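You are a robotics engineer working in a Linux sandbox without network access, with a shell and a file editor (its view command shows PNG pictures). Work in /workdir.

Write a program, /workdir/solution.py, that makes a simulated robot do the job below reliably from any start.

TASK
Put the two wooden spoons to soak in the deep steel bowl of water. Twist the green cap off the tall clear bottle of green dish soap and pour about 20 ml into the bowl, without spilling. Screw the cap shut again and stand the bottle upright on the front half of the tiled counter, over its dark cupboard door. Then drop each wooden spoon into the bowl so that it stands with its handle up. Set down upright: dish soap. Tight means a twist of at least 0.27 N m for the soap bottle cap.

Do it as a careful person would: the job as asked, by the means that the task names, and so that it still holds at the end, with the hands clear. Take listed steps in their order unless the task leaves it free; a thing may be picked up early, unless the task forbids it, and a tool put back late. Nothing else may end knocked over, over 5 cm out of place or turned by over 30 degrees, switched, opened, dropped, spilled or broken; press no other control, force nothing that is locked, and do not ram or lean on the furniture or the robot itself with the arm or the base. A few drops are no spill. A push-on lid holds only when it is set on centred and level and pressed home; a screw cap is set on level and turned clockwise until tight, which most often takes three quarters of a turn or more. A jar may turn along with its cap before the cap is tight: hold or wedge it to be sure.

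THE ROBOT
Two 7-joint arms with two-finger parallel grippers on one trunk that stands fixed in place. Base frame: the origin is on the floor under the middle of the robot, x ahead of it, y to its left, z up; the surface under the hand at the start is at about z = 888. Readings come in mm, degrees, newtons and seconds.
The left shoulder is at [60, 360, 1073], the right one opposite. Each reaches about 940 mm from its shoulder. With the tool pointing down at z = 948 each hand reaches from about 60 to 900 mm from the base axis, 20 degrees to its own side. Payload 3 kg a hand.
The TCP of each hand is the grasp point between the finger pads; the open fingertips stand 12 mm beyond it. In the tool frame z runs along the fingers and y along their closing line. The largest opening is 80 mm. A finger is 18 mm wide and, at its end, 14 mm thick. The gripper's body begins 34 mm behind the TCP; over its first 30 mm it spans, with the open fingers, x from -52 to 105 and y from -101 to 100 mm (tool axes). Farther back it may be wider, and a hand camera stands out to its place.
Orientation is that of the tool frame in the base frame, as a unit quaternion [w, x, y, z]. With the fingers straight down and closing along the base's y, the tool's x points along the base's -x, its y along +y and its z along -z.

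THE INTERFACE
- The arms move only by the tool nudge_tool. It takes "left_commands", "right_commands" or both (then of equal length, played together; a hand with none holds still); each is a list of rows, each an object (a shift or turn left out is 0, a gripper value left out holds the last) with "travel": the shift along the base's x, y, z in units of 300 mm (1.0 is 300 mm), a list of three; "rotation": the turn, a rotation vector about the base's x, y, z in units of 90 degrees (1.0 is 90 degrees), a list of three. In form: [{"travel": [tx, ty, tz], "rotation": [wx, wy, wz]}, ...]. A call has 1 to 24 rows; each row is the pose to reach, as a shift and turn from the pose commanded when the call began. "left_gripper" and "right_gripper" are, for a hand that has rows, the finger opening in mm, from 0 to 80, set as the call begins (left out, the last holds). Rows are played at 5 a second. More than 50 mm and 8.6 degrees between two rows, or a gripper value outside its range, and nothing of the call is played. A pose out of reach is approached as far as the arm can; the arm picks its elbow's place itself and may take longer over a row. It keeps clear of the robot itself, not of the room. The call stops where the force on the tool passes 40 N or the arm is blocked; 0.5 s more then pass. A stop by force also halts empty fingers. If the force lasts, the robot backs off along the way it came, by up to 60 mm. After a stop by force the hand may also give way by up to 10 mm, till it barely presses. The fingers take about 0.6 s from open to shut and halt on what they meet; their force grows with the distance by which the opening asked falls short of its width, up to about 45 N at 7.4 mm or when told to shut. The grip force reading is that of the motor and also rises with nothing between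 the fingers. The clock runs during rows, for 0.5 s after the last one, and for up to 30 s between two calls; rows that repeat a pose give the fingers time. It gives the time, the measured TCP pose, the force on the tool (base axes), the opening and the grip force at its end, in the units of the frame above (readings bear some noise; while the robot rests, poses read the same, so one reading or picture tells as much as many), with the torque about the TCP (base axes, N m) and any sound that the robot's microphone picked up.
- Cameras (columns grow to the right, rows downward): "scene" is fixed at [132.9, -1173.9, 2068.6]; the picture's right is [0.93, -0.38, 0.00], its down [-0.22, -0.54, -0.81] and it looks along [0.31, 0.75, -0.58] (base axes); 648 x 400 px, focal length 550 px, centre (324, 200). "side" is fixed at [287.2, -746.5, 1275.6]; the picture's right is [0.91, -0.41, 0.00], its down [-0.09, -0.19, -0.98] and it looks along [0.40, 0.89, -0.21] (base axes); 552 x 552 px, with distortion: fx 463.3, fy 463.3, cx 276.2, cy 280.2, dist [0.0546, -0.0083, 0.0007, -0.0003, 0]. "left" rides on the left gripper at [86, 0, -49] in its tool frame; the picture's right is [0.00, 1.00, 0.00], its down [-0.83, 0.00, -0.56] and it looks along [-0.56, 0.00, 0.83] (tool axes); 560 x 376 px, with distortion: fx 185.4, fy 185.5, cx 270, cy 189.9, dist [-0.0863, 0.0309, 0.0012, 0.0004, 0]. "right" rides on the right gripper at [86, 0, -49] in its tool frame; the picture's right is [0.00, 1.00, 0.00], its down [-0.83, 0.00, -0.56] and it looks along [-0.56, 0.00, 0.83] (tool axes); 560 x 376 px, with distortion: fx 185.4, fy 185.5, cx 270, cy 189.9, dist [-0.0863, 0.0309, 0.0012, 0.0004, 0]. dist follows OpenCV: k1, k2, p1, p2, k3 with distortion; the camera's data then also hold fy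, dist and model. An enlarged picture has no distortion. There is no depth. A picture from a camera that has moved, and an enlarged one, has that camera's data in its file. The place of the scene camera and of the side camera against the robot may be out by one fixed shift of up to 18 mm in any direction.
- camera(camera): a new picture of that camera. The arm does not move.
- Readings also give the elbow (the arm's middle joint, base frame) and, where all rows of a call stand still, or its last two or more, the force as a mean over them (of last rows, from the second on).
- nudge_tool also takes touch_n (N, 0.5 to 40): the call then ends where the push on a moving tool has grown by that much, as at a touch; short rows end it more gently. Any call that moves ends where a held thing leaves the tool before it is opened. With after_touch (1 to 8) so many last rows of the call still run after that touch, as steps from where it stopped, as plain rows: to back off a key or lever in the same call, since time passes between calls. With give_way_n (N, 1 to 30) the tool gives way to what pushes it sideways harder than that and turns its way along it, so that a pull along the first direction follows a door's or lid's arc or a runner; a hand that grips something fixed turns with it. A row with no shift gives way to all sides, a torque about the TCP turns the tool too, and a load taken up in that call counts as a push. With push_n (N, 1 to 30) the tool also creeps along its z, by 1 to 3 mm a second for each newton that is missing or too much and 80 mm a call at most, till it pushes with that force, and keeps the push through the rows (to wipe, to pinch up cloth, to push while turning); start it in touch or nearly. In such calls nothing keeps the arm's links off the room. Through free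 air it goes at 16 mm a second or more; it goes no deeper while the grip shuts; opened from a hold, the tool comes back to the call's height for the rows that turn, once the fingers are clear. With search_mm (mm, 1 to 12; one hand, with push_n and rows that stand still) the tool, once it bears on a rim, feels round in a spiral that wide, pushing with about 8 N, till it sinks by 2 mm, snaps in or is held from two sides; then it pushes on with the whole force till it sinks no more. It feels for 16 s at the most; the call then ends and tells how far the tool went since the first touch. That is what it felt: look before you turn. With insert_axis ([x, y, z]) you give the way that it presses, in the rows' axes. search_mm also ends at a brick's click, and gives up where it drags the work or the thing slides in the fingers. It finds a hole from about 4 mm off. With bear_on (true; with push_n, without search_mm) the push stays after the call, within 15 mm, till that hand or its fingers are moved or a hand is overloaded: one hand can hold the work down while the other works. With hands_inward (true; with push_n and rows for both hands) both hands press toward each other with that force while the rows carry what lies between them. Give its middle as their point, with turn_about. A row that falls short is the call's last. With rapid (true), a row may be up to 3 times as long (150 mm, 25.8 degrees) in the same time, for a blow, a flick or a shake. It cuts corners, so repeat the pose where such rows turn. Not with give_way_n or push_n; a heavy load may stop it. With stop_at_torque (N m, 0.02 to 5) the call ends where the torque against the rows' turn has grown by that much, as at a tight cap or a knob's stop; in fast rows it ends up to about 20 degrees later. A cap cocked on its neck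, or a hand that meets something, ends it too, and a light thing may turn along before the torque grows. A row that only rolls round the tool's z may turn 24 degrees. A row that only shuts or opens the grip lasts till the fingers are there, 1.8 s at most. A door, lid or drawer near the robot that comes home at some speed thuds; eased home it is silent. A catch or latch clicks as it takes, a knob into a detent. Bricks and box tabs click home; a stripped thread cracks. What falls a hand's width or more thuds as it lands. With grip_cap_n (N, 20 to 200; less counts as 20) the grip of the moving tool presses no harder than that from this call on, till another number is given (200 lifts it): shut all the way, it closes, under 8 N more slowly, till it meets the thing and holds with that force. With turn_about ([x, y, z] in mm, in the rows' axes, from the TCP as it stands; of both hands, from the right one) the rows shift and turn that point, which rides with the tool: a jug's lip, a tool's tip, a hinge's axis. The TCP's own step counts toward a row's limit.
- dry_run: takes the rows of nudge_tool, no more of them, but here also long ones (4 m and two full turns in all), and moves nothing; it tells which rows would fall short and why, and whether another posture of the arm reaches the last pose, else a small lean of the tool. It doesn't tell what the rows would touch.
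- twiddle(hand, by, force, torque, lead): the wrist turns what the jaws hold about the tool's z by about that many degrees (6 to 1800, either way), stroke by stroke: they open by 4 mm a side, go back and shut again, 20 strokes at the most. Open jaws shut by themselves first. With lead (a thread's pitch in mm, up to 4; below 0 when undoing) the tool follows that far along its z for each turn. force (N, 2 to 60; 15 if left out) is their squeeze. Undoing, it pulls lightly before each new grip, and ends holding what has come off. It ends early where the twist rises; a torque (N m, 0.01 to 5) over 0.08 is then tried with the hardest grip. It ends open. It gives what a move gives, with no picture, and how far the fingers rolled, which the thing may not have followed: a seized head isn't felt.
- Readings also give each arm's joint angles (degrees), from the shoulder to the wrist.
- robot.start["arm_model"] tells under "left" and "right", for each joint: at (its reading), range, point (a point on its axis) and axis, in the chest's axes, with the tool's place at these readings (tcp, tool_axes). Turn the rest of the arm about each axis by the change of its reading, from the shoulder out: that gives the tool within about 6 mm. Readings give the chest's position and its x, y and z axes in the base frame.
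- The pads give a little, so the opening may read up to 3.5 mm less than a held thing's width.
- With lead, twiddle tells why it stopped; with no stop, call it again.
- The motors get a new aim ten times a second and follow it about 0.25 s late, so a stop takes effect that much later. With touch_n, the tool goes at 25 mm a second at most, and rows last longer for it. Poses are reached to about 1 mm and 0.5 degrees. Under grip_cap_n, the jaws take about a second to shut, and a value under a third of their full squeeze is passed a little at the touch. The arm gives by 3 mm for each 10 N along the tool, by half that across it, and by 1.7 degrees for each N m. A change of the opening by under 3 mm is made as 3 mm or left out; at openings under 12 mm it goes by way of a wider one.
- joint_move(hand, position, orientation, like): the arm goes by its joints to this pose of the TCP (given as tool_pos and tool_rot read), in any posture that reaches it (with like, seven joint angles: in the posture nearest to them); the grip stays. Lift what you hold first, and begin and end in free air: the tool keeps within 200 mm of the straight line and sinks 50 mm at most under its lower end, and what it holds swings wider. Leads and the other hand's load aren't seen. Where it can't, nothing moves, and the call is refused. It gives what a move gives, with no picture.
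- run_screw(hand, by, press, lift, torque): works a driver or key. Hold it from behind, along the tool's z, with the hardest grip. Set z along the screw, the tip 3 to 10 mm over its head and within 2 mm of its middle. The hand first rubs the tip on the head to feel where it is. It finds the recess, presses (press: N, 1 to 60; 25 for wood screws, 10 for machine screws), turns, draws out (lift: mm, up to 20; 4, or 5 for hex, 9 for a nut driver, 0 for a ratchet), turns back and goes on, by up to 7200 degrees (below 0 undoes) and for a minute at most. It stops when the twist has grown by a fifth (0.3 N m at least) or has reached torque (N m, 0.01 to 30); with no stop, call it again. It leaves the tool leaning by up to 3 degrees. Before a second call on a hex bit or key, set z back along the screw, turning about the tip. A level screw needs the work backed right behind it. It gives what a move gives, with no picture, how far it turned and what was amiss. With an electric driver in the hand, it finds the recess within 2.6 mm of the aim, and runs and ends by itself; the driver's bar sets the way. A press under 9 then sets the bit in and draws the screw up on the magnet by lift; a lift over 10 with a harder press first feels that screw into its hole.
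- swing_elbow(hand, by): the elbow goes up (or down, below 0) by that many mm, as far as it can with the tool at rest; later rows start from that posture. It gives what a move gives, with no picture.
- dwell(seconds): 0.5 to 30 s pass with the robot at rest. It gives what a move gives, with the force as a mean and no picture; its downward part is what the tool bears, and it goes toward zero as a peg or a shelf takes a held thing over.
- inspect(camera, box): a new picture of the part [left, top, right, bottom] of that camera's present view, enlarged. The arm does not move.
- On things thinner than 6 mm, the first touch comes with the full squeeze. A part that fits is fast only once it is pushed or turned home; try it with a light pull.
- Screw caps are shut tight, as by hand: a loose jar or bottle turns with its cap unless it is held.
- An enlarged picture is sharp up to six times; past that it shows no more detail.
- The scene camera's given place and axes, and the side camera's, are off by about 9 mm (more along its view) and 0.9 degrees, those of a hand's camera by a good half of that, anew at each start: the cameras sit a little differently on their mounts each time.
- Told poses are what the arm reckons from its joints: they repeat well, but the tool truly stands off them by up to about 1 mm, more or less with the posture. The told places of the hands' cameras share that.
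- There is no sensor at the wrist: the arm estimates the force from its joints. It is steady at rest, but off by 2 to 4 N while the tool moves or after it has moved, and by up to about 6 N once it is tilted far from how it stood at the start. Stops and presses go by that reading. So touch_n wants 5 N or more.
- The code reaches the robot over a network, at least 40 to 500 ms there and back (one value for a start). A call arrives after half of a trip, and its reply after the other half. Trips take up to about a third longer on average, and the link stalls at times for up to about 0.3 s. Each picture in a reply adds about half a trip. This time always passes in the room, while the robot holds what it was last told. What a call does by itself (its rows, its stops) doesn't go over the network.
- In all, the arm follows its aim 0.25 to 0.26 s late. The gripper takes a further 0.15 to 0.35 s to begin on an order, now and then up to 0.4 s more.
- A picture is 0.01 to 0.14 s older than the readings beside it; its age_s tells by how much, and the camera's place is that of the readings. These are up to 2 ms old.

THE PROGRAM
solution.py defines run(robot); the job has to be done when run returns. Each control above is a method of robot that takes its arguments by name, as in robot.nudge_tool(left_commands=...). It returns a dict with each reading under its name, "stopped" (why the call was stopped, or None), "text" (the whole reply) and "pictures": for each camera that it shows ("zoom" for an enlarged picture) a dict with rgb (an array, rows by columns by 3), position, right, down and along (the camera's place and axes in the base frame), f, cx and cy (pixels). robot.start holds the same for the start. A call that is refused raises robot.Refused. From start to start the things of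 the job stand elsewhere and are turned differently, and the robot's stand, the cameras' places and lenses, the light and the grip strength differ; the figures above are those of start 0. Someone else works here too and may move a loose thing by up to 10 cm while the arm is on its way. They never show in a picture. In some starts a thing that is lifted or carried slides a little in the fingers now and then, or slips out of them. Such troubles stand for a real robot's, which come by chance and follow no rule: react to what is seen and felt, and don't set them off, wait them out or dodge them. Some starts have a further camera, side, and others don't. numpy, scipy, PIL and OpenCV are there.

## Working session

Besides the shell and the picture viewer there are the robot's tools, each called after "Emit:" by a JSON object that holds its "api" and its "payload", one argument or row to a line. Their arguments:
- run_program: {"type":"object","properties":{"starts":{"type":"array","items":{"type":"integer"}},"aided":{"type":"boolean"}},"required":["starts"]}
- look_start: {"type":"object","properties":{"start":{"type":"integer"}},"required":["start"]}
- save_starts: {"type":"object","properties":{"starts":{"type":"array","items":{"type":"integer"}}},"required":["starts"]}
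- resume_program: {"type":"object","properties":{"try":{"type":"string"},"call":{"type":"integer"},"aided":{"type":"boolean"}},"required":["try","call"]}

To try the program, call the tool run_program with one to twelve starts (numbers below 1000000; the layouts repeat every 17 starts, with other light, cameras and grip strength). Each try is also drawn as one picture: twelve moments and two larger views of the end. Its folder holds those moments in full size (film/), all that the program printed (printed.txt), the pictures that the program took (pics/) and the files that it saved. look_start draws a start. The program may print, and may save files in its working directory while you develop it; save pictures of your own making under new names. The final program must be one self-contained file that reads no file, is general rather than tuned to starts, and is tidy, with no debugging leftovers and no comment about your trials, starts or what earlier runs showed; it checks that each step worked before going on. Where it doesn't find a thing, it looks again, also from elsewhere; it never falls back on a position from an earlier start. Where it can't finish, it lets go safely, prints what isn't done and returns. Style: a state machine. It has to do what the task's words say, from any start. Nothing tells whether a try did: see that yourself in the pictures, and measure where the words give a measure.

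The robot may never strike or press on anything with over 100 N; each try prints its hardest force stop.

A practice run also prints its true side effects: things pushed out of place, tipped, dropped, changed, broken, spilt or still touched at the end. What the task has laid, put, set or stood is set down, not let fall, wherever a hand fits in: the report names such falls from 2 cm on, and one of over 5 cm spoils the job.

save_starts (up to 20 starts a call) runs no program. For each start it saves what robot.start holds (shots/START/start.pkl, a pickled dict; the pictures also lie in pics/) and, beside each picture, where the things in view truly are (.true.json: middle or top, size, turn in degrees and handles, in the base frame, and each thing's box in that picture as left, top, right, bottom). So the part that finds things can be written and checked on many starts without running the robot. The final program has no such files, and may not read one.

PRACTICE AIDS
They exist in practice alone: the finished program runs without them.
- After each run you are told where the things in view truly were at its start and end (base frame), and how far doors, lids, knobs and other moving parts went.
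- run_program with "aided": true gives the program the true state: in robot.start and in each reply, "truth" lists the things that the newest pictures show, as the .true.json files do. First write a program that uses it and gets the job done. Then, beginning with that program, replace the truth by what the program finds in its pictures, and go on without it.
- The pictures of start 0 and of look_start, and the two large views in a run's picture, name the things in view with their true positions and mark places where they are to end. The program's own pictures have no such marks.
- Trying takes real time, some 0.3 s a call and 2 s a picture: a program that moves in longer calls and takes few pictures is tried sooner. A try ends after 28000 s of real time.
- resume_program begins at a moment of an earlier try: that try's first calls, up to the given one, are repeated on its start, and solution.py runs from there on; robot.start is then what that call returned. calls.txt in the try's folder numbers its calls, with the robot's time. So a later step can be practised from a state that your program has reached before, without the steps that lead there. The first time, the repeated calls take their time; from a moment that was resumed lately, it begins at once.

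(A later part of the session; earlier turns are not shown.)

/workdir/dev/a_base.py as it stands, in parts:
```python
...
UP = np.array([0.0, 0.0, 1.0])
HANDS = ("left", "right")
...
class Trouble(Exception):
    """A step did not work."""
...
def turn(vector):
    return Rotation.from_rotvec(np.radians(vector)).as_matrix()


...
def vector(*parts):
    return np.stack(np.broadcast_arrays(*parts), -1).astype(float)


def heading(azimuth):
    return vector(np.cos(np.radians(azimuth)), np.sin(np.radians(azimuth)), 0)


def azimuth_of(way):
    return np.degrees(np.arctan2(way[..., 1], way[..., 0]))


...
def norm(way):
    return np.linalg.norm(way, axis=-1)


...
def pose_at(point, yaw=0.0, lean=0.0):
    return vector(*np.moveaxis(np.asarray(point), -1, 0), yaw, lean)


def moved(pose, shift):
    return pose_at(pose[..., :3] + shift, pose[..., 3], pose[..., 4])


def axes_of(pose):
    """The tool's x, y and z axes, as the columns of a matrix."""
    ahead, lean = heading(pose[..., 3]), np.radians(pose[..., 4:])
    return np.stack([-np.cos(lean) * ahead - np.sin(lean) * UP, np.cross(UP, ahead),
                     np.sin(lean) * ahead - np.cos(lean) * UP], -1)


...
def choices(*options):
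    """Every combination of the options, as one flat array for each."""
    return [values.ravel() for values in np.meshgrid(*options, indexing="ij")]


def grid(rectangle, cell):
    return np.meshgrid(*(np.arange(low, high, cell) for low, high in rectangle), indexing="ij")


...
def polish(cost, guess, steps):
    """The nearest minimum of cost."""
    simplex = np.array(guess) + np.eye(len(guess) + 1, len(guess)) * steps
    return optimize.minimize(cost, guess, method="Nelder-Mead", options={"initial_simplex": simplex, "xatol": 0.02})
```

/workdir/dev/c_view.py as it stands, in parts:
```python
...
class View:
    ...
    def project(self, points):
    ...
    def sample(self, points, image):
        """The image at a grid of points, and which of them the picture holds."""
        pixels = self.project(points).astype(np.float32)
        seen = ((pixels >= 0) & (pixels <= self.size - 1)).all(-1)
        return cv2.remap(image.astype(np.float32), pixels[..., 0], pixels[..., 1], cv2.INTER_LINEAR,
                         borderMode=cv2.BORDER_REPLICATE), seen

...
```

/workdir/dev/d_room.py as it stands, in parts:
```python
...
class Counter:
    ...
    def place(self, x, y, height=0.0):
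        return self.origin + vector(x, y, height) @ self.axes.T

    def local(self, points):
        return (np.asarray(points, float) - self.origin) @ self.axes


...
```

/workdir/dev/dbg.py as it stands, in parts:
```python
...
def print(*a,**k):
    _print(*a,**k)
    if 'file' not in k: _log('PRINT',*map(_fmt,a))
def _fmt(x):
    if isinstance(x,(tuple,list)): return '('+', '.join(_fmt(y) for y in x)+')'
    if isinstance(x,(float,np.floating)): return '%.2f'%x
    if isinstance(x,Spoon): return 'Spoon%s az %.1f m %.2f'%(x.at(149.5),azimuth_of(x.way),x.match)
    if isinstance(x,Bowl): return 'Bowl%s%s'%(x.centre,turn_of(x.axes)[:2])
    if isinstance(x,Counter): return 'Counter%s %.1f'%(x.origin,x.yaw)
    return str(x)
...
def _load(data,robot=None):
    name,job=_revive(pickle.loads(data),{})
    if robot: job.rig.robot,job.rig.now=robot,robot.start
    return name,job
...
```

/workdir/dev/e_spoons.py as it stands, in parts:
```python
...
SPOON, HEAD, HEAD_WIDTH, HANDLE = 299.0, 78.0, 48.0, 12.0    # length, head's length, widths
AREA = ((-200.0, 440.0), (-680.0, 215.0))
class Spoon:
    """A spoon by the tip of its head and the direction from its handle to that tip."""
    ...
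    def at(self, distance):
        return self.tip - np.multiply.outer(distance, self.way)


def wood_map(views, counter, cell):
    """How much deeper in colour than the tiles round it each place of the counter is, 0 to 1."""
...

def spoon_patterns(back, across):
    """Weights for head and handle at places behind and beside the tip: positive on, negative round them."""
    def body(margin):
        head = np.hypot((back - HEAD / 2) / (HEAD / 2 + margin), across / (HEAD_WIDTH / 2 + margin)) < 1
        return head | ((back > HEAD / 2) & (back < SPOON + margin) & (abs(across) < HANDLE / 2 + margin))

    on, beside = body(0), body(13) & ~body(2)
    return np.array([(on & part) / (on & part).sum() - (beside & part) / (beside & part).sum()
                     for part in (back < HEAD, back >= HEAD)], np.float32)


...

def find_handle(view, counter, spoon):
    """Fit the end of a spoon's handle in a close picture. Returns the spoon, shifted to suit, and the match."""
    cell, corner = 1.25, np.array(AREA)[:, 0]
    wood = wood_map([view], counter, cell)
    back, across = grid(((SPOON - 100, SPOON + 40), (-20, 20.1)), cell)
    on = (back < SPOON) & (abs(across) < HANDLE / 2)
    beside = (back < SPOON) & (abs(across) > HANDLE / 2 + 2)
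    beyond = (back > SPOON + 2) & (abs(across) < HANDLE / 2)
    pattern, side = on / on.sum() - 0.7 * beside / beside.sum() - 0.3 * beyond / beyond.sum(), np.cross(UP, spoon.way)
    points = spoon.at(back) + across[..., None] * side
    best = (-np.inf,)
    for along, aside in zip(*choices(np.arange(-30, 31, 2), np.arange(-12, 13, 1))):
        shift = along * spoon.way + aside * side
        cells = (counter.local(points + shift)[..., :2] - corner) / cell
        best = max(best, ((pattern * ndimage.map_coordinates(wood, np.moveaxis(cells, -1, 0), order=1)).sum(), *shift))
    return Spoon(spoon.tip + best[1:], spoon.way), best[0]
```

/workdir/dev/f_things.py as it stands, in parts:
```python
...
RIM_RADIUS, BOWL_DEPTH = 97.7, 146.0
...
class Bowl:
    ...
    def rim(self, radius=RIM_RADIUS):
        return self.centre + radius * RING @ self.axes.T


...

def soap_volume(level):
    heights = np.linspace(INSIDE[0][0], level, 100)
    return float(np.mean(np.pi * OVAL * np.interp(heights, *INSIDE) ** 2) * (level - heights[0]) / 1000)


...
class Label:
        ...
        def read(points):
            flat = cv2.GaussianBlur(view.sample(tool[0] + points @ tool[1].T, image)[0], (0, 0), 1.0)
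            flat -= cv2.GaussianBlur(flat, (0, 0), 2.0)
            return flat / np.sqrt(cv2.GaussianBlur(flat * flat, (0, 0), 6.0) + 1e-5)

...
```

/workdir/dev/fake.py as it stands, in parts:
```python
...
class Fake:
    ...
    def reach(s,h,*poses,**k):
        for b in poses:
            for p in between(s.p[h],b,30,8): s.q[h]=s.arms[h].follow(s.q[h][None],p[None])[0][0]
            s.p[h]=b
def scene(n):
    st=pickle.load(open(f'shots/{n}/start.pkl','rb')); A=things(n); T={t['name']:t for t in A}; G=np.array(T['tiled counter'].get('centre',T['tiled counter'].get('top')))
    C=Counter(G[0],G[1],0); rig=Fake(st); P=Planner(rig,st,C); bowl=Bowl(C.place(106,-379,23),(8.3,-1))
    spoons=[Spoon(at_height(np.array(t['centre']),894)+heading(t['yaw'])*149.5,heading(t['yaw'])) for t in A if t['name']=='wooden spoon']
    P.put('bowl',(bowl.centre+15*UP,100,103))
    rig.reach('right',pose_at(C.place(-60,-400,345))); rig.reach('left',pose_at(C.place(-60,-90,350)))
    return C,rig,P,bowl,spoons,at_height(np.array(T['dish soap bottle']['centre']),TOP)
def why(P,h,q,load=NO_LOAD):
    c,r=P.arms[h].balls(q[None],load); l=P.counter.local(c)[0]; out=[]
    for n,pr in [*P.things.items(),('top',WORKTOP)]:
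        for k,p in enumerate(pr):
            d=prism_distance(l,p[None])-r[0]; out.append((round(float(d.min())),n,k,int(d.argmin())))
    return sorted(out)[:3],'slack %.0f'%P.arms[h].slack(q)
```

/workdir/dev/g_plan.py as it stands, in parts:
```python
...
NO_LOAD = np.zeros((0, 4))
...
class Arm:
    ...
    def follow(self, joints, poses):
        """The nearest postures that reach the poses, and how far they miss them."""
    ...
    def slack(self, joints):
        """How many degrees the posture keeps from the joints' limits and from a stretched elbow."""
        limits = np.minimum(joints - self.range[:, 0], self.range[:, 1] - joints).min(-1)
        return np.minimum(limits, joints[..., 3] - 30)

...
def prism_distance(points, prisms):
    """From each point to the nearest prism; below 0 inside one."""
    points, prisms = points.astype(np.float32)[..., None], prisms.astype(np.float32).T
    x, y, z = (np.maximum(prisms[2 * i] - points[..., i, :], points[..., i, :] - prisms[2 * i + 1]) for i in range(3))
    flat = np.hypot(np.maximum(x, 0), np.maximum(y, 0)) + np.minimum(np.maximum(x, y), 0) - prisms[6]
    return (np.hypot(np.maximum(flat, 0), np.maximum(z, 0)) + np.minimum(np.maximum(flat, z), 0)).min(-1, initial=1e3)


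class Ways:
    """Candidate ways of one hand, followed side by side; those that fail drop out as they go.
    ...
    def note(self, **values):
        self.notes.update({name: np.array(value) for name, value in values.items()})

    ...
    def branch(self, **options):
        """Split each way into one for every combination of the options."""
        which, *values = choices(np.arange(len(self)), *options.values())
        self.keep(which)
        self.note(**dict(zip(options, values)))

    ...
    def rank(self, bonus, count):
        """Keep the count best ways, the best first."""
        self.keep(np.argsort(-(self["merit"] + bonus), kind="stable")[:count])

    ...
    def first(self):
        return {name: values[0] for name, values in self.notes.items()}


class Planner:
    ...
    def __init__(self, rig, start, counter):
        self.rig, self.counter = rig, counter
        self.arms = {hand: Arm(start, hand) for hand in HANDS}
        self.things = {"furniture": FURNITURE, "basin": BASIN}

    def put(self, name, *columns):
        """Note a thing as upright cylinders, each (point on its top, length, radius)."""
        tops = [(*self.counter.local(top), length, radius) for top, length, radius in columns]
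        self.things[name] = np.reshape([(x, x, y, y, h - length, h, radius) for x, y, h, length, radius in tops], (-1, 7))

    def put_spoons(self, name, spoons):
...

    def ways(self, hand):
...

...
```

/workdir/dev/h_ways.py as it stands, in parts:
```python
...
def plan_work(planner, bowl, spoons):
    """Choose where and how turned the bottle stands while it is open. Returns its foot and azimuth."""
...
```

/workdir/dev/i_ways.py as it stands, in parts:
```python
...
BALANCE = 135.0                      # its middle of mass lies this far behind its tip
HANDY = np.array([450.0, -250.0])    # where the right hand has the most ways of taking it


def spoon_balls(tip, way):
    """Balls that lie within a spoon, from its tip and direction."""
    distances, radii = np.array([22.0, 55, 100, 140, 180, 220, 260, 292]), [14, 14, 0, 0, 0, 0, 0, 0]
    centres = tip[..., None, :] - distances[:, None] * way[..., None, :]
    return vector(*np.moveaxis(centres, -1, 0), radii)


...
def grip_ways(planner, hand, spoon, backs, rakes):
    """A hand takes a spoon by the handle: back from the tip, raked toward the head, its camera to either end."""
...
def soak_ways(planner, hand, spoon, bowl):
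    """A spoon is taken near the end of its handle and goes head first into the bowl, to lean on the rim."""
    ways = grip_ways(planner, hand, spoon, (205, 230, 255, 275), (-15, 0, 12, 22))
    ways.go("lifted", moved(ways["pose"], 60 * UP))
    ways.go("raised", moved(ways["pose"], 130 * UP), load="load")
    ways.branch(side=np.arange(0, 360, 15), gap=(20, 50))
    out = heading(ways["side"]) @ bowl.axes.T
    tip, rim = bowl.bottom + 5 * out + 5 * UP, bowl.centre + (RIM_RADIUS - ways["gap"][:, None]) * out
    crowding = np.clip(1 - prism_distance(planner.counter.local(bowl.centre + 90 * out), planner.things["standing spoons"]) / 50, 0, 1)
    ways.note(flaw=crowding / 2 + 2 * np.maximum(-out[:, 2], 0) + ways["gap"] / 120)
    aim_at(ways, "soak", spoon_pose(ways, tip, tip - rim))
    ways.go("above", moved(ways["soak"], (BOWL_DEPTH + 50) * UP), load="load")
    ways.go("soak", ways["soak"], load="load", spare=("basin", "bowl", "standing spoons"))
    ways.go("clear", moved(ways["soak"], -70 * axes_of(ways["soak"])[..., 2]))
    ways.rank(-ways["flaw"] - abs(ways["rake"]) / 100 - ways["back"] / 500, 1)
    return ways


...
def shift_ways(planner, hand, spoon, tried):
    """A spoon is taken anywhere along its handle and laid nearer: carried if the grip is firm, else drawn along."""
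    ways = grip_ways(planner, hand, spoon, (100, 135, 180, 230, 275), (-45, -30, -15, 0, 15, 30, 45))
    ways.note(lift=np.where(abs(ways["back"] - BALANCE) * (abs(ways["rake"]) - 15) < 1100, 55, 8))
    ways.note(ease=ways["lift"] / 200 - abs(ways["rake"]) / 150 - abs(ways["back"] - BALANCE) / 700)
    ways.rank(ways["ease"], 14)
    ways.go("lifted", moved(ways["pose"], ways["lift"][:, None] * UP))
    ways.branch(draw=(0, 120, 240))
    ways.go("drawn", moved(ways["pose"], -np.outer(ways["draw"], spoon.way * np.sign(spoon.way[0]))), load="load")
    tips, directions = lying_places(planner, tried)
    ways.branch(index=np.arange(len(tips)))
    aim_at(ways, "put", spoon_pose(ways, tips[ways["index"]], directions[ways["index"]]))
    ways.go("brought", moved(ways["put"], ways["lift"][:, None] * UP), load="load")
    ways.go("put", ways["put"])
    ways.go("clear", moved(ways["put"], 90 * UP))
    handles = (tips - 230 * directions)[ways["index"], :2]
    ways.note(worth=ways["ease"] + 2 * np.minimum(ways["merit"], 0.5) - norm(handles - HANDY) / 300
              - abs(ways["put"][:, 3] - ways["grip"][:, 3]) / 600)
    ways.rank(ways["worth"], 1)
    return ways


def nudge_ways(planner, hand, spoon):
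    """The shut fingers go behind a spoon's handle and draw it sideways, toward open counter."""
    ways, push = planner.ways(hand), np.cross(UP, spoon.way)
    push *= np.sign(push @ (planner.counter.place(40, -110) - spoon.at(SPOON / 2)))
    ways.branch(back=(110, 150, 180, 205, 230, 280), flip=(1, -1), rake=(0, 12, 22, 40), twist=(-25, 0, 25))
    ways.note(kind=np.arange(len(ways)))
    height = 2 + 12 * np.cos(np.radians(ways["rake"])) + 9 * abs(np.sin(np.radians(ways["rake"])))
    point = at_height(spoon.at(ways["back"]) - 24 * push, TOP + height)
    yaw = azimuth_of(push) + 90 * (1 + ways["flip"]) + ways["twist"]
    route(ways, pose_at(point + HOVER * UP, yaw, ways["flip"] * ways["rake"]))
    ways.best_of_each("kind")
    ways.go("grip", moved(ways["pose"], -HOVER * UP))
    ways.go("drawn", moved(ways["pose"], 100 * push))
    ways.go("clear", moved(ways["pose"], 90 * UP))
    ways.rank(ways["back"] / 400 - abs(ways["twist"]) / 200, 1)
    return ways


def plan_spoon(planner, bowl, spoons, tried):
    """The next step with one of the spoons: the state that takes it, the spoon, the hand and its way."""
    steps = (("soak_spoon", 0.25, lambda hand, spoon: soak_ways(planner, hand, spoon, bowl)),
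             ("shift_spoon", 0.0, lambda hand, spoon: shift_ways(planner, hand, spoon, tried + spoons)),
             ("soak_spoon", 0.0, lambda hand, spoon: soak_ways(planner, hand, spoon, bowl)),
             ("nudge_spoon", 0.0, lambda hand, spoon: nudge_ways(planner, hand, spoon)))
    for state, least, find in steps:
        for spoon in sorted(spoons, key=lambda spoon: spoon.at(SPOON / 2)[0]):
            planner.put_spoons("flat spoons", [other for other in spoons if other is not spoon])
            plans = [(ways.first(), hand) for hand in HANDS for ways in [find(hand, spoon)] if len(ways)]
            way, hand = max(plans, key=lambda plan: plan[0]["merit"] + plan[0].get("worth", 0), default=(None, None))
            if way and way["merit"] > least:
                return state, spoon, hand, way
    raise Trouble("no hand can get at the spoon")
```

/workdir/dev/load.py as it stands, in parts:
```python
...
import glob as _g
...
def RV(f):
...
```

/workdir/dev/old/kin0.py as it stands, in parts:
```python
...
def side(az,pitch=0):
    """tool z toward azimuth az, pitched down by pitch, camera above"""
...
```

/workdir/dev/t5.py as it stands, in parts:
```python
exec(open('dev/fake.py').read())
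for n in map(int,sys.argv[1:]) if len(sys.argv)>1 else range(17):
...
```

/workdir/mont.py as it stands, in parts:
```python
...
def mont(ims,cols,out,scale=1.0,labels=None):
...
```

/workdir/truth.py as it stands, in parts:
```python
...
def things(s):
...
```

```bash
cd /workdir; cat > /tmp/a.py <<'E'
exec(open('dev/fake.py').read())
def show(n,foot,fn):
    C,rig,P,bowl,spoons,B=scene(n); foot=C.place(*foot)
    P.put("bottle", (foot + 215 * UP, 215, 40), (foot + 280 * UP, 70, 22))
    for o in HANDS: rig.reach(o,pose_at([min(330,C.origin[0]-130), 400 if o == "left" else -450, 1300]))
    sp=spoons[1]; print('L',n)
    go=Ways.go
    def go2(self,name,poses,*a,**k):
        n=len(self)
        if name=='grip' and n:
            q=self['joints']; p0=self['pose']
            for s in (.33,.66,1): q,miss=self.arm.follow(q,p0+s*(poses-p0))
            room=P.room(self.hand,q,NO_LOAD,(),()); m=np.minimum((room-6)/30,(self.arm.slack(q)-8)/20); m=np.minimum(m,self['merit'])
            for i in np.argsort(-m)[:4]: print('     ',{k:self[k][i].item() for k in ('back','flip','rake','twist') if k in self.notes},'m0 %.2f'%self['merit'][i],why(P,self.hand,q[i]),why(P,self.hand,self['joints'][i]))
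        go(self,name,poses,*a,**k); print('  ',self.hand,name,n,'->',len(self), '%.2f'%self['merit'].max() if len(self) else '')
    Ways.go=go2
    for h in HANDS: fn(P,h,sp)
    Ways.go=go
show(6,(70,50),nudge_ways)
g=lambda P,h,sp: grip_ways(P,h,sp,(100, 135, 180, 230, 275), (-45, -30, -15, 0, 15, 30, 45))
show(9,(-10,90),g); show(15,(-10,70),g)
E
python3 /tmp/a.py | sed 's/furniture/F/g' | grep -v " up \| over "
```

```text
L 6
   left end 157 -> 19 0.39
      {'back': 205, 'flip': 1, 'rake': 22, 'twist': -25} m0 0.22 ([(-25, 'bottle', 1, 4), (2, 'bottle', 0, 3), (8, 'top', 0, 20)], 'slack 46') ([(13, 'F', 0, 23), (16, 'bottle', 1, 4), (22, 'F', 8, 17)], 'slack 43')
      {'back': 205, 'flip': 1, 'rake': 22, 'twist': 0} m0 0.04 ([(-29, 'bottle', 1, 4), (-3, 'bottle', 0, 4), (8, 'top', 0, 20)], 'slack 39') ([(7, 'bottle', 1, 4), (13, 'F', 0, 23), (26, 'F', 8, 16)], 'slack 36')
      {'back': 230, 'flip': 1, 'rake': 40, 'twist': 25} m0 0.16 ([(-23, 'bottle', 1, 4), (-23, 'top', 0, 20), (-4, 'bottle', 0, 4)], 'slack 17') ([(11, 'bottle', 1, 4), (13, 'F', 0, 8), (34, 'F', 8, 16)], 'slack 24')
      {'back': 205, 'flip': 1, 'rake': 40, 'twist': 0} m0 0.14 ([(-23, 'top', 0, 20), (-21, 'bottle', 1, 4), (-18, 'bottle', 0, 3)], 'slack 34') ([(10, 'bottle', 1, 3), (29, 'F', 8, 16), (39, 'F', 0, 18)], 'slack 43')
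   left grip 7 -> 0 
   left drawn 0 -> 0 
   left clear 0 -> 0 
   right end 536 -> 98 0.93
      {'back': 205, 'flip': 1, 'rake': 22, 'twist': 0} m0 0.22 ([(8, 'top', 0, 20), (13, 'F', 0, 23), (26, 'F', 8, 16)], 'slack 41') ([(13, 'F', 0, 23), (26, 'F', 8, 16), (86, 'F', 9, 16)], 'slack 37')
      {'back': 205, 'flip': 1, 'rake': 22, 'twist': -25} m0 0.22 ([(8, 'top', 0, 20), (13, 'F', 0, 23), (18, 'F', 8, 17)], 'slack 34') ([(13, 'F', 0, 23), (22, 'F', 8, 17), (74, 'F', 9, 17)], 'slack 29')
      {'back': 230, 'flip': -1, 'rake': 40, 'twist': 25} m0 0.05 ([(8, 'F', 0, 20), (13, 'top', 0, 18), (21, 'F', 6, 0)], 'slack 22') ([(8, 'F', 0, 20), (34, 'F', 8, 8), (102, 'F', 6, 0)], 'slack 22')
      {'back': 180, 'flip': 1, 'rake': 22, 'twist': 0} m0 0.04 ([(7, 'F', 0, 23), (8, 'top', 0, 20), (37, 'basin', 0, 20)], 'slack 43') ([(7, 'F', 0, 23), (50, 'F', 8, 16), (94, 'F', 6, 20)], 'slack 40')
   right grip 15 -> 5 0.22
   right drawn 5 -> 3 0.22
   right clear 3 -> 3 0.22
L 9
   left end 51 -> 16 1.00
      {'back': 100, 'flip': 1, 'rake': -45} m0 1.00 ([(10, 'top', 0, 18), (15, 'basin', 0, 16), (41, 'bowl', 0, 16)], 'slack 35') ([(72, 'bottle', 0, 0), (88, 'bottle', 1, 0), (89, 'F', 8, 8)], 'slack 37')
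      {'back': 100, 'flip': 1, 'rake': -30} m0 0.73 ([(13, 'top', 0, 18), (25, 'basin', 0, 16), (48, 'bowl', 0, 16)], 'slack 25') ([(78, 'F', 8, 8), (103, 'bottle', 0, 0), (104, 'F', 6, 16)], 'slack 23')
      {'back': 135, 'flip': 1, 'rake': -45} m0 0.64 ([(10, 'top', 0, 18), (15, 'basin', 0, 16), (54, 'bowl', 0, 17)], 'slack 18') ([(60, 'F', 8, 8), (82, 'bottle', 0, 0), (89, 'F', 6, 16)], 'slack 21')
   left grip 3 -> 3 0.82
   right end 26 -> 0 
   right grip 0 -> 0 
L 15
   left end 149 -> 88 1.00
      {'back': 230, 'flip': -1, 'rake': -15} m0 1.00 ([(13, 'top', 0, 18), (42, 'bottle', 0, 0), (60, 'bottle', 1, 0)], 'slack 36') ([(63, 'bottle', 1, 0), (86, 'bottle', 0, 0), (86, 'F', 7, 20)], 'slack 30')
      {'back': 180, 'flip': -1, 'rake': 0} m0 1.00 ([(12, 'top', 0, 18), (34, 'bottle', 0, 0), (48, 'F', 7, 20)], 'slack 36') ([(48, 'F', 7, 20), (60, 'F', 8, 16), (62, 'bottle', 1, 0)], 'slack 29')
      {'back': 275, 'flip': 1, 'rake': -30} m0 0.91 ([(13, 'top', 0, 19), (38, 'basin', 0, 18), (38, 'bottle', 0, 0)], 'slack 31') ([(52, 'bottle', 1, 0), (67, 'bottle', 0, 0), (102, 'F', 8, 23)], 'slack 26')
      {'back': 275, 'flip': -1, 'rake': -15} m0 0.86 ([(13, 'top', 0, 18), (34, 'basin', 0, 19), (77, 'bottle', 0, 0)], 'slack 32') ([(96, 'bottle', 1, 0), (110, 'bottle', 0, 0), (117, 'basin', 0, 19)], 'slack 25')
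   left grip 29 -> 20 1.00
   right end 17 -> 3 0.52
      {'back': 275, 'flip': -1, 'rake': 45} m0 0.52 ([(-7, 'bowl', 0, 23), (10, 'top', 0, 18), (15, 'basin', 0, 14)], 'slack 22') ([(91, 'F', 6, 16), (92, 'F', 5, 23), (103, 'bowl', 0, 23)], 'slack 18')
   right grip 1 -> 0 
```

```bash
cd /workdir; python3 - <<'E'
s=open('dev/i_ways.py').read()
a=s.index("def plan_spoon")
s=s[:a]+'''def plan_spoon(planner, bowl, spoons, tried):
    """The next step with one of the spoons: the state that takes it, the spoon, the hand and its way.

    Spoons toward the wall go first, before a handle that stands out of the bowl bars the way to them.
    """
    steps = (("soak_spoon", 0.25, lambda hand, spoon: soak_ways(planner, hand, spoon, bowl)),
             ("shift_spoon", 0.0, lambda hand, spoon: shift_ways(planner, hand, spoon, tried + spoons)),
             ("soak_spoon", 0.0, lambda hand, spoon: soak_ways(planner, hand, spoon, bowl)),
             ("nudge_spoon", 0.0, lambda hand, spoon: nudge_ways(planner, hand, spoon)))
    far = [spoon for spoon in spoons if planner.counter.local(spoon.at(SPOON / 2))[0] > 60]
    for group in (far, [spoon for spoon in spoons if spoon not in far]):
        for state, least, find in steps:
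            plans = []
            for spoon in group:
                planner.put_spoons("flat spoons", [other for other in spoons if other is not spoon])
                plans += [(spoon, hand, ways.first()) for hand in HANDS for ways in [find(hand, spoon)]
                          if len(ways) and ways["merit"][0] > least]
            if plans:
                return state, *max(plans, key=lambda plan: plan[2]["merit"] + plan[2]["worth"])
    raise Trouble("no hand can get at the spoon")
'''
s=s.replace('''    ways.rank(-ways["flaw"] - abs(ways["rake"]) / 100 - ways["back"] / 500, 1)''','''    ways.note(worth=-ways["flaw"] - abs(ways["rake"]) / 100 - ways["back"] / 500)
    ways.rank(ways["worth"], 1)''')
s=s.replace('''    ways.rank(ways["back"] / 400 - abs(ways["twist"]) / 200, 1)''','''    ways.note(worth=ways["back"] / 400 - abs(ways["twist"]) / 200)
    ways.rank(ways["worth"], 1)''')
open('dev/i_ways.py','w').write(s)
E
(python3 dev/t5.py 0 1 2 3 4 5 6 7 8 > /tmp/o1 2>&1 & python3 dev/t5.py 9 10 11 12 13 14 15 16 >/tmp/o2 2>&1; wait); cat /tmp/o1 /tmp/o2
```

```text
L0 G[630. 200.] foot[30. 50.]
   shift l [237. -87.] -3 m0.00 d230 f-1 r0 lift55 draw0
   soak_ r [ 80. -70.] 30 m0.81 d275 f-1 r12 s300 g20
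   soak_ r [-116. -168.] -91 m0.95 d275 f-1 r12 s60 g20  12s
L1 G[630. 250.] foot[10. 70.]
   shift l [ 159. -114.] -171 m0.91 d135 f-1 r0 lift55 draw0
   soak_ r [ -86. -395.] 74 m1.00 d255 f1 r0 s270 g20
   soak_ r [-95. -70.] 90 m0.87 d275 f1 r0 s315 g20  14s
L2 G[680. 150.] foot[-10.  90.]
   shift l [227. -94.] 175 m0.86 d100 f1 r-30 lift55 draw0
   soak_ r [-116. -364.] -90 m1.00 d275 f-1 r12 s60 g20
   shift r [  20. -115.] -180 m1.00 d100 f1 r0 lift55 draw240
   soak_ r [ -95. -330.] 90 m0.85 d275 f-1 r12 s90 g20  16s
L3 G[680. 250.] foot[-30.  50.]
   shift l [ 146. -128.] 1 m0.98 d135 f-1 r15 lift55 draw240
   soak_ r [ -84. -485.] 103 m1.00 d275 f-1 r12 s60 g20
   soak_ r [ -95. -160.] 90 m0.76 d275 f1 r12 s345 g50  12s
L4 G[730. 250.] foot[-70.  70.]
   nudge l [ 189. -128.] -5 m0.14 d280 f1 r0 tw0
   nudge l [198. -94.] -25 m0.83 d280 f-1 r22 tw0
   nudge l [ 189. -128.] -5 m0.14 d280 f1 r0 tw0
   nudge l [198. -94.] -25 m0.83 d280 f-1 r22 tw0
   nudge l [ 189. -128.] -5 m0.14 d280 f1 r0 tw0
   nudge l [198. -94.] -25 m0.83 d280 f-1 r22 tw0
   nudge l [ 189. -128.] -5 m0.14 d280 f1 r0 tw0  51s
L5 G[680. 200.] foot[-30.  70.]
   shift l [ 231. -136.] -12 m0.16 d275 f1 r15 lift55 draw0
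   soak_ r [ -79. -261.] 70 m0.64 d275 f1 r0 s330 g20
   soak_ r [ 20. -70.] 0 m0.81 d275 f-1 r12 s60 g50  8s
L6 G[430. 150.] foot[70. 50.]
   nudge r [ 353. -195.] -77 m0.22 d205 f1 r22 tw0
   shift l [ 309. -218.] -48 m0.05 d180 f1 r0 lift55 draw120
   soak_ r [  80. -115.] 0 m1.00 d275 f1 r0 s180 g20
   shift l [ -65. -356.] -79 m0.74 d275 f1 r0 lift55 draw0
   soak_ r [ 20. -70.] 150 m1.00 d275 f-1 r12 s60 g20  30s
L7 G[630. 150.] foot[30. 50.]
   shift l [ 193. -150.] 178 m0.81 d100 f-1 r-15 lift55 draw0
   soak_ r [ -97. -325.] 70 m0.82 d275 f1 r0 s60 g20
   shift r [  20. -115.] -180 m1.00 d100 f1 r0 lift55 draw240
   soak_ r [ -95. -330.] 90 m0.91 d275 f-1 r12 s90 g20  15s
L8 G[680. 150.] foot[-10.  90.]
   shift r [135. -87.] -114 m0.38 d100 f-1 r-15 lift55 draw0
   soak_ r [-124. -314.] 91 m1.00 d275 f-1 r12 s60 g20
   shift r [  20. -115.] -180 m1.00 d100 f1 r0 lift55 draw240
   soak_ r [ -95. -330.] 90 m0.84 d275 f-1 r12 s90 g20  12s
L9 G[680. 200.] foot[-10.  90.]
   shift l [ 244. -138.] -177 m0.73 d100 f1 r-30 lift55 draw0
   soak_ r [-132. -285.] -89 m1.00 d275 f-1 r12 s60 g20
   shift r [ 20. -70.] -180 m0.82 d100 f1 r-30 lift55 draw240
   soak_ r [ -95. -330.] 90 m0.64 d275 f1 r0 s330 g20  18s
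L10 G[630. 250.] foot[10. 70.]
   shift l [ 192. -119.] -176 m0.75 d180 f-1 r-15 lift55 draw120
   soak_ r [ -91. -217.] 71 m1.00 d255 f1 r0 s270 g20
   soak_ l [ 20. -70.] 150 m0.27 d275 f1 r0 s45 g50  10s
L11 G[730. 200.] foot[-50.  90.]
   shift l [ 178. -127.] 179 m1.00 d100 f1 r-30 lift55 draw0
   shift l [  80. -115.] -180 m1.00 d100 f1 r0 lift55 draw0
   soak_ r [-131. -260.] 97 m0.61 d275 f-1 r12 s60 g20
   shift l [ 20. -70.] -150 m0.97 d135 f-1 r0 lift55 draw240
   shift r [ -95. -240.] 90 m1.00 d100 f1 r0 lift55 draw0
   soak_ r [ -95. -330.] 90 m0.50 d275 f1 r0 s345 g50  21s
L12 G[680. 250.] foot[-10.  70.]
   shift l [ 230. -140.] -17 m0.91 d180 f-1 r30 lift55 draw0
   shift l [  80. -115.] 0 m1.00 d230 f-1 r0 lift55 draw0
   shift l [ 80. -70.] 30 m0.67 d180 f-1 r0 lift55 draw240
   shift l [  80. -115.] -180 m0.68 d180 f-1 r0 lift55 draw240
   soak_ r [-129. -202.] 84 m0.86 d275 f1 r0 s330 g50
   shift l [ 20. -70.] 150 m0.86 d180 f-1 r0 lift55 draw0
   shift l [ -95. -240.] 90 m1.00 d100 f-1 r0 lift55 draw0  21s
L13 G[630. 200.] foot[30. 50.]
   shift l [148. -74.] -129 m0.57 d100 f-1 r0 lift55 draw240
   shift l [  20. -115.] -180 m1.00 d100 f1 r0 lift55 draw0
   shift r [  20. -115.] -150 m0.84 d135 f-1 r0 lift55 draw240
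   soak_ r [  20. -115.] 30 m0.62 d255 f1 r0 s45 g20
   shift r [-103. -350.] 108 m1.00 d135 f1 r0 lift55 draw0
   soak_ r [ -95. -240.] 90 m0.54 d230 f1 r0 s255 g20  37s
L14 G[730. 150.] foot[-70.  90.]
   shift r [ 182. -111.] 14 m1.00 d275 f1 r15 lift55 draw0
   soak_ r [ -97. -419.] -73 m0.79 d275 f-1 r12 s60 g20
   shift r [  20. -115.] 30 m1.00 d180 f1 r0 lift55 draw0
   soak_ r [ -95. -240.] 90 m0.26 d255 f1 r0 s345 g20  13s
L15 G[680. 250.] foot[-10.  70.]
   shift l [125. -41.] 85 m0.06 d180 f-1 r0 lift55 draw120
   shift l [ 80. -70.] 30 m1.00 d230 f-1 r0 lift55 draw0
   shift r [  80. -115.] 0 m0.63 d230 f-1 r15 lift55 draw240
   soak_ r [-108. -269.] 94 m0.37 d255 f-1 r12 s45 g20
   soak_ r [ 20. -70.] 0 m0.58 d275 f-1 r12 s345 g50  20s
L16 G[630. 200.] foot[-30.  90.]
   soak_ l [ 87. -19.] 97 m0.15 d275 f-1 r0 s30 g50
   soak_ r [ -83. -233.] -111 m1.00 d275 f-1 r12 s75 g20  8s
```

```bash
cd /workdir; python3 - <<'E'
s=open('dev/i_ways.py').read()
a=s.index("def plan_spoon")
s=s[:a]+'''def plan_step(planner, bowl, spoon, others, standing, tried):
    """The best way to get on with a spoon, with the state that takes it, the hand and the spoon; or None."""
    planner.put_spoons("flat spoons", others)
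    planner.put_spoons("standing spoons", standing)
    for state, least, find in (("soak_spoon", 0.25, lambda hand: soak_ways(planner, hand, spoon, bowl)),
                               ("shift_spoon", 0.0, lambda hand: shift_ways(planner, hand, spoon, [spoon, *tried])),
                               ("soak_spoon", 0.0, lambda hand: soak_ways(planner, hand, spoon, bowl)),
                               ("nudge_spoon", 0.0, lambda hand: nudge_ways(planner, hand, spoon))):
        steps = [dict(ways.first(), state=state, hand=ways.hand, spoon=spoon) for ways in map(find, HANDS)
                 if len(ways) and ways["merit"][0] > least]
        if steps:
            return max(steps, key=lambda step: step["merit"] + step["worth"])
    return None


def plan_spoons(planner, bowl, spoons, standing, tried):
    """The next step: with the nearer spoon, unless its handle, standing in the bowl, would bar the way to the other."""
    near, *others = sorted(spoons, key=lambda spoon: spoon.at(SPOON / 2)[0])
    step = plan_step(planner, bowl, near, others, standing, tried)
    if others and (step is None or step["state"] == "soak_spoon"):
        later = step and plan_step(planner, bowl, others[0], [], [leaning_spoon(bowl, step["side"], -15)], tried)
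        if not later or later["merit"] < 0.2:
            first = plan_step(planner, bowl, others[0], [near], standing, tried)
            if first and (not later or first["merit"] > later["merit"] + 0.1):
                step = first
    if step is None:
        raise Trouble("no hand can get at a spoon")
    return step
'''
s=s.replace('''    crowding = np.clip(1 - prism_distance(planner.counter.local(bowl.centre + 90 * out), planner.things["standing spoons"]) / 50, 0, 1)
    ways.note(flaw=crowding / 2 + 2''','''    crowding = sum(np.clip(1 - prism_distance(planner.counter.local(bowl.centre + radius * out), planner.things[name]) / room, 0, 1)
                   for name, radius, room in (("standing spoons", 90, 50), ("flat spoons", 150, 170)))
    ways.note(flaw=crowding / 2 + 2''')
s=s.replace("[14, 14, 0, 0, 0, 0, 0, 0]","[8, 8, 0, 0, 0, 0, 0, 0]")
s=s.replace('''    ways.go("lifted", moved(ways["pose"], 60 * UP))
    ways.go("raised", moved(ways["pose"], 130 * UP), load="load")
''','''    ways.go("lifted", moved(ways["pose"], 60 * UP))
    ways.go("raised", moved(ways["pose"], 130 * UP))
''')
s=s.replace("spoon.way * np.sign(spoon.way[0])))","inward))").replace("-np.outer(ways","np.outer(ways")
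s=s.replace('''    ways.branch(draw=(0, 120, 240))
''','''    ways.branch(draw=(0, 120, 240))
    inward = spoon.way * np.sign(spoon.way @ (planner.counter.place(*OPEN_COUNTER) - spoon.at(SPOON / 2)))
''')
s=s.replace("planner.counter.place(40, -110)","planner.counter.place(*OPEN_COUNTER)")
s=s.replace('''ways of taking it
''','''ways of taking it
OPEN_COUNTER = (-40.0, -120.0)       # in the counter's frame
''')
open('dev/i_ways.py','w').write(s)
s=open('dev/f_things.py').read()
s=s.replace('''def soap_volume(level):''','''def leaning_spoon(bowl, side, offset):
    """A spoon that leans on the rim at this side of the bowl, its tip offset toward that side."""
    out = heading(side) @ bowl.axes.T
    tip = bowl.bottom + offset * out
    way = tip - (bowl.centre + (RIM_RADIUS - HANDLE / 2) * out)
    return Spoon(tip, way / norm(way))


def soap_volume(level):''')
open('dev/f_things.py','w').write(s)
E
cat > dev/t5.py <<'E'
exec(open('dev/fake.py').read())
for n in map(int,sys.argv[1:]) if len(sys.argv)>1 else range(17):
    C,rig,P,bowl,spoons,B=scene(n); P.put_spoons('flat spoons',spoons); foot,az=plan_work(P,bowl,spoons)
    P.put("bottle", (foot + 215 * UP, 215, 40), (foot + 280 * UP, 70, 22))
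    for o in HANDS: rig.reach(o,pose_at([min(330,C.origin[0]-130), 400 if o == "left" else -450, 1300]))
    line=f'L{n} G{C.origin[:2]} foot{C.local(foot)[:2]}'; tried=[]; standing=[]; t=time.time()
    for k in range(7):
        if not spoons: break
        try: w=plan_spoons(P,bowl,spoons,standing,tried); state,sp,h=w['state'],w['spoon'],w['hand']
        except Trouble as e: line+='\n   FAIL'; break
        spoons=[s for s in spoons if s is not sp]
        line+=f"\n   {state[:5]} {h[0]} {C.local(sp.at(149.5))[:2].round()} {azimuth_of(sp.way):.0f} m{w['merit']:.2f} d{w['back']} f{w['flip']} r{w['rake']}"
        if state=='soak_spoon':
            line+=f" s{w['side']} g{w['gap']}"; standing.append(leaning_spoon(bowl,w['side'],-10)); tried=[]
        elif state=='shift_spoon':
            tried.append(sp); tip=w['put'][:3]+axes_of(w['put'])@w['tip']; spoons.append(Spoon(tip,heading(w['put'][3]-90*(1-w['flip'])))); line+=f" lift{w['lift']} draw{w['draw']}"
        else:
            c=sp.at(w['back'])+(w['drawn']-w['grip'])[:3]*0.85; d=sp.at(50)-c; d/=norm(d); spoons.append(Spoon(sp.at(50)+50*d,d))
    print(line,' %.0fs'%(time.time()-t),flush=True)
E
(python3 dev/t5.py 0 1 2 3 4 5 6 7 8 > /tmp/o1 2>&1 & python3 dev/t5.py 9 10 11 12 13 14 15 16 >/tmp/o2 2>&1; wait); cat /tmp/o1 /tmp/o2 | tr -s ' ' | tr '\n' '|' | sed 's/|L/\nL/g'
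```

```text
L0 G[630. 200.] foot[30. 50.]| soak_ r [-116. -168.] -91 m0.95 d275 f-1 r12 s60 g20| shift l [237. -87.] -3 m0.54 d230 f-1 r0 lift55 draw0| soak_ r [ -95. -240.] 90 m0.54 d230 f1 r0 s255 g20 10s
L1 G[630. 250.] foot[10. 70.]| soak_ r [ -86. -395.] 74 m0.95 d275 f1 r0 s315 g20| shift l [ 159. -114.] -171 m1.00 d180 f-1 r-15 lift55 draw240| soak_ r [ -95. -240.] 90 m0.42 d230 f1 r0 s255 g20 13s
L2 G[680. 150.] foot[-10. 90.]| soak_ r [-116. -364.] -90 m1.00 d275 f-1 r12 s60 g20| shift l [227. -94.] 175 m0.76 d100 f1 r-30 lift55 draw0| soak_ r [ -95. -160.] -90 m0.50 d275 f-1 r0 s90 g20 9s
L3 G[680. 250.] foot[-30. 50.]| soak_ r [ -84. -485.] 103 m1.00 d275 f-1 r12 s60 g20| shift r [ 146. -128.] 1 m0.99 d275 f1 r15 lift55 draw0| soak_ r [ -95. -330.] 90 m0.74 d275 f1 r0 s330 g50 13s
L4 G[730. 250.] foot[-70. 70.]| shift l [ -63. -239.] -87 m1.00 d230 f1 r0 lift55 draw0| soak_ r [ -95. -330.] -90 m0.93 d275 f-1 r12 s75 g50| shift l [ 189. -128.] -5 m1.00 d230 f-1 r15 lift55 draw0| soak_ r [ -95. -160.] 90 m0.35 d255 f1 r0 s45 g20 16s
L5 G[680. 200.] foot[-30. 70.]| soak_ r [ -79. -261.] 70 m1.00 d275 f1 r0 s330 g50| shift l [ 231. -136.] -12 m1.00 d230 f-1 r15 lift55 draw0| soak_ r [ -95. -160.] 90 m0.52 d275 f-1 r22 s45 g20 13s
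L6 G[430. 150.] foot[70. 50.]| nudge r [ 353. -195.] -77 m0.22 d205 f1 r22| soak_ r [ -65. -356.] -79 m0.91 d275 f1 r12 s105 g20| soak_ r [ 309. -218.] -48 m0.43 d275 f-1 r12 s45 g20 25s
L7 G[630. 150.] foot[30. 50.]| soak_ r [ -97. -325.] 70 m0.91 d255 f1 r0 s240 g20| shift l [ 193. -150.] 178 m1.00 d100 f-1 r-15 lift55 draw240| soak_ r [ -95. -160.] 90 m0.95 d275 f1 r0 s315 g20 12s
L8 G[680. 150.] foot[-10. 90.]| soak_ r [-124. -314.] 91 m0.95 d275 f1 r0 s315 g20| shift r [135. -87.] -114 m0.38 d100 f-1 r-15 lift55 draw0| soak_ r [ -95. -240.] -90 m1.00 d275 f-1 r12 s60 g20 9s
L9 G[680. 200.] foot[-10. 90.]| shift l [ 244. -138.] -177 m0.73 d100 f1 r-30 lift55 draw0| soak_ r [-132. -285.] -89 m1.00 d275 f-1 r12 s60 g20| shift r [ 20. -70.] -180 m0.82 d100 f1 r-30 lift55 draw240| soak_ r [ -95. -330.] 90 m0.71 d275 f1 r0 s330 g20 23s
L10 G[630. 250.] foot[10. 70.]| soak_ r [ -91. -217.] 71 m0.95 d275 f1 r0 s315 g20| shift l [ 192. -119.] -176 m0.57 d100 f-1 r0 lift55 draw120| soak_ r [ -95. -330.] 90 m1.00 d275 f-1 r22 s60 g20 12s
L11 G[730. 200.] foot[-50. 90.]| soak_ r [-131. -260.] 97 m0.64 d255 f1 r0 s345 g50| shift l [ 178. -127.] 179 m1.00 d100 f1 r-30 lift55 draw0| shift r [ -95. -160.] -90 m1.00 d230 f-1 r0 lift55 draw0| soak_ r [ -95. -330.] -90 m0.96 d275 f-1 r12 s60 g50 11s
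L12 G[680. 250.] foot[-10. 70.]| soak_ r [-129. -202.] 84 m0.86 d275 f1 r0 s330 g50| shift l [ 230. -140.] -17 m0.69 d275 f-1 r0 lift55 draw0| soak_ r [ -95. -330.] 90 m1.00 d275 f-1 r22 s60 g20 9s
L13 G[630. 200.] foot[30. 50.]| shift r [-103. -350.] 108 m1.00 d135 f1 r0 lift55 draw0| soak_ r [ -95. -240.] 90 m0.54 d230 f1 r0 s255 g20| shift l [148. -74.] -129 m0.57 d100 f-1 r0 lift55 draw240| soak_ r [ -95. -330.] 90 m0.94 d275 f-1 r12 s60 g20 17s
L14 G[730. 150.] foot[-70. 90.]| soak_ r [ -97. -419.] -73 m0.78 d275 f-1 r12 s45 g20| shift r [ 182. -111.] 14 m0.99 d275 f1 r15 lift55 draw120| soak_ r [ -95. -330.] 90 m0.93 d275 f-1 r12 s75 g50 12s
L15 G[680. 250.] foot[-10. 70.]| soak_ r [-108. -269.] 94 m0.26 d255 f1 r0 s345 g20| shift l [125. -41.] 85 m0.26 d180 f-1 r0 lift55 draw120| soak_ r [ -95. -330.] 90 m1.00 d275 f-1 r22 s60 g20 14s
L16 G[630. 200.] foot[-30. 90.]| soak_ r [ -83. -233.] -111 m1.00 d275 f-1 r12 s60 g20| shift l [ 87. -19.] 97 m0.74 d275 f-1 r0 lift55 draw0| soak_ r [ -95. -330.] 90 m0.94 d275 f-1 r12 s90 g20 16s|
```

```bash
cd /workdir; python3 - <<'E'
s=open('dev/i_ways.py').read()
s=s.replace('ways["back"] / 500)','ways["back"] / 250)')
open('dev/i_ways.py','w').write(s)
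s=open('dev/e_spoons.py').read()
a=s.index("def find_handle")
s=s[:a]+'''def find_again(view, counter, spoon, middle):
    """Fit the part of a spoon round middle (from its tip) in a close picture. Returns the spoon and the match."""
    cell, corner = 1.25, np.array(AREA)[:, 0]
    wood = wood_map([view], counter, cell)
    back, across = grid(((middle - 110, middle + 110), (-40, 40.1)), 2.0)
    on, beside = spoon_parts(back, across)
    pattern = (on / on.sum() - beside / beside.sum())[on | beside]
    offsets = vector(middle - back, across, 0)[on | beside]

    def mismatch(values):
        points = spoon.at(middle) + (offsets @ turn([0, 0, values[2]]).T + [*values[:2], 0]) @ frame.T
        return -pattern @ ndimage.map_coordinates(wood, ((counter.local(points)[:, :2] - corner) / cell).T, order=1)

    frame = turn([0, 0, azimuth_of(spoon.way)])
    fit = polish(mismatch, min(zip(*choices(np.arange(-24, 25, 4), np.arange(-12, 13, 3), (-4, 0, 4))), key=mismatch), 2)
    way = heading(azimuth_of(spoon.way) + fit.x[2])
    return Spoon(spoon.at(middle) + frame @ [*fit.x[:2], 0] + middle * way, way), -fit.fun
'''
s=s.replace('''def spoon_patterns(back, across):
    """Weights for head and handle at places behind and beside the tip: positive on, negative round them."""
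''','''def spoon_parts(back, across):
    """Which places behind and beside a spoon's tip lie on it, and which lie round it."""
''').replace('''    on, beside = body(0), body(13) & ~body(2)
    return np.array(''','''    return body(0), body(13) & ~body(2)


def spoon_patterns(back, across):
    """Weights for head and handle: positive on them, negative round them."""
    on, beside = spoon_parts(back, across)
    return np.array(''')
open('dev/e_spoons.py','w').write(s)
s=open('dev/f_things.py').read()
a=s.index("def leaning_spoon"); b=s.index("def soap_volume")
s=s[:a]+'''def leaning_spoon(bowl, side, offset, aside=0.0):
    """A spoon that leans on the rim at this side of the bowl, its tip offset toward that side and aside."""
    out, across = (heading(azimuth) @ bowl.axes.T for azimuth in (side, side + 90))
    tip = bowl.bottom + np.asarray(offset)[..., None] * out + np.asarray(aside)[..., None] * across
    way = tip - (bowl.centre + (RIM_RADIUS - HANDLE / 2) * out)
    return Spoon(tip, way / norm(way)[..., None])


def find_standing(views, bowl):
    """Up to two spoons that lean on the rim, by their handles: lines of warmer colour in both views."""
    spoons = leaning_spoon(bowl, *choices(np.arange(0, 360, 2), np.arange(-55, 46, 10), np.arange(-48, 49, 8)))
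    points = spoons.tip[:, None] - np.arange(110, SPOON - 15, 8)[:, None] * spoons.way[:, None]
    contrasts = []
    for view in views:
        colours, sight = view.colours(), points - view.eye
        aside = np.cross(sight, spoons.way[:, None])
        aside *= 11 / norm(aside)[..., None]
        on, left, right = (view.sample(points + side * aside, colours[..., 0] - colours[..., 2])[0] for side in (0, 1, -1))
        depth = (bowl.centre - points) @ bowl.axes[:, 2]
        through_rim = points + sight * (depth / (sight @ bowl.axes[:, 2]))[..., None]
        hidden = (depth > 0) & (norm(through_rim - bowl.centre) > RIM_RADIUS - 5)
        contrasts.append((np.clip((on - np.maximum(left, right)) / 0.08, 0, 1), ~hidden))
    found, free = [], np.ones(points.shape[:2], bool)
    for _ in range(2):
        matches = np.prod([(contrast * seen * free).sum(1) / seen.sum(1) for contrast, seen in contrasts], 0) ** (1 / len(views))
        best = np.argmax(matches)
        found.append(Spoon(spoons.tip[best], spoons.way[best], matches[best]))
        for view in views:
            rays, normal = points - view.eye, np.cross(spoons.tip[best] - view.eye, spoons.way[best])
            free &= abs(rays @ normal) / norm(normal) > 7
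    return found


'''+s[b:]
open('dev/f_things.py','w').write(s)
E
cat > /tmp/a.py <<'E'
exec(open('dev/load.py').read())
import glob
d='runs/023_start0/'; _,job=_load(open(d+'state_134.pkl','rb').read())
vs=[RV(f) for f in sorted(glob.glob(d+'v14[4-9]*'))]; print(len(vs))
t=time.time(); sp=find_standing(vs,job.bowl); print(_fmt(sp),time.time()-t)
ims=[]
for v in vs:
    im=v.rgb[...,::-1].copy()
    for s,c in zip(sp,((0,0,255),(255,0,0))):
        for p in v.project(s.at(np.linspace(0,299,12))): cv2.circle(im,tuple(p.astype(int).tolist()),2,c,-1)
    for p in v.project(job.bowl.rim()): cv2.circle(im,tuple(p.astype(int).tolist()),1,(0,255,255),-1)
    ims.append(im[::-1,::-1])
ims+=[RV(f).rgb[::-1,::-1,::-1] for f in sorted(glob.glob(d+'v1[34]*'))[:4]]
mont(ims,3,'v/m.png',0.9)
v=RV(glob.glob(d+'v130*')[0]); t=time.time(); print(_fmt(find_again(v,job.counter,job.spoon,275)),time.time()-t)
E
python3 /tmp/a.py
```

```text
2
(Spoon[ 762.3 -135.1  880.6] az -148.1 m 0.62, Spoon[ 676.7 -135.4  881.5] az -47.5 m 0.60) 0.8104395866394043
(Spoon[515.6  38.3 894. ] az -91.0 m 1.00, 0.80) 0.18739080429077148
```

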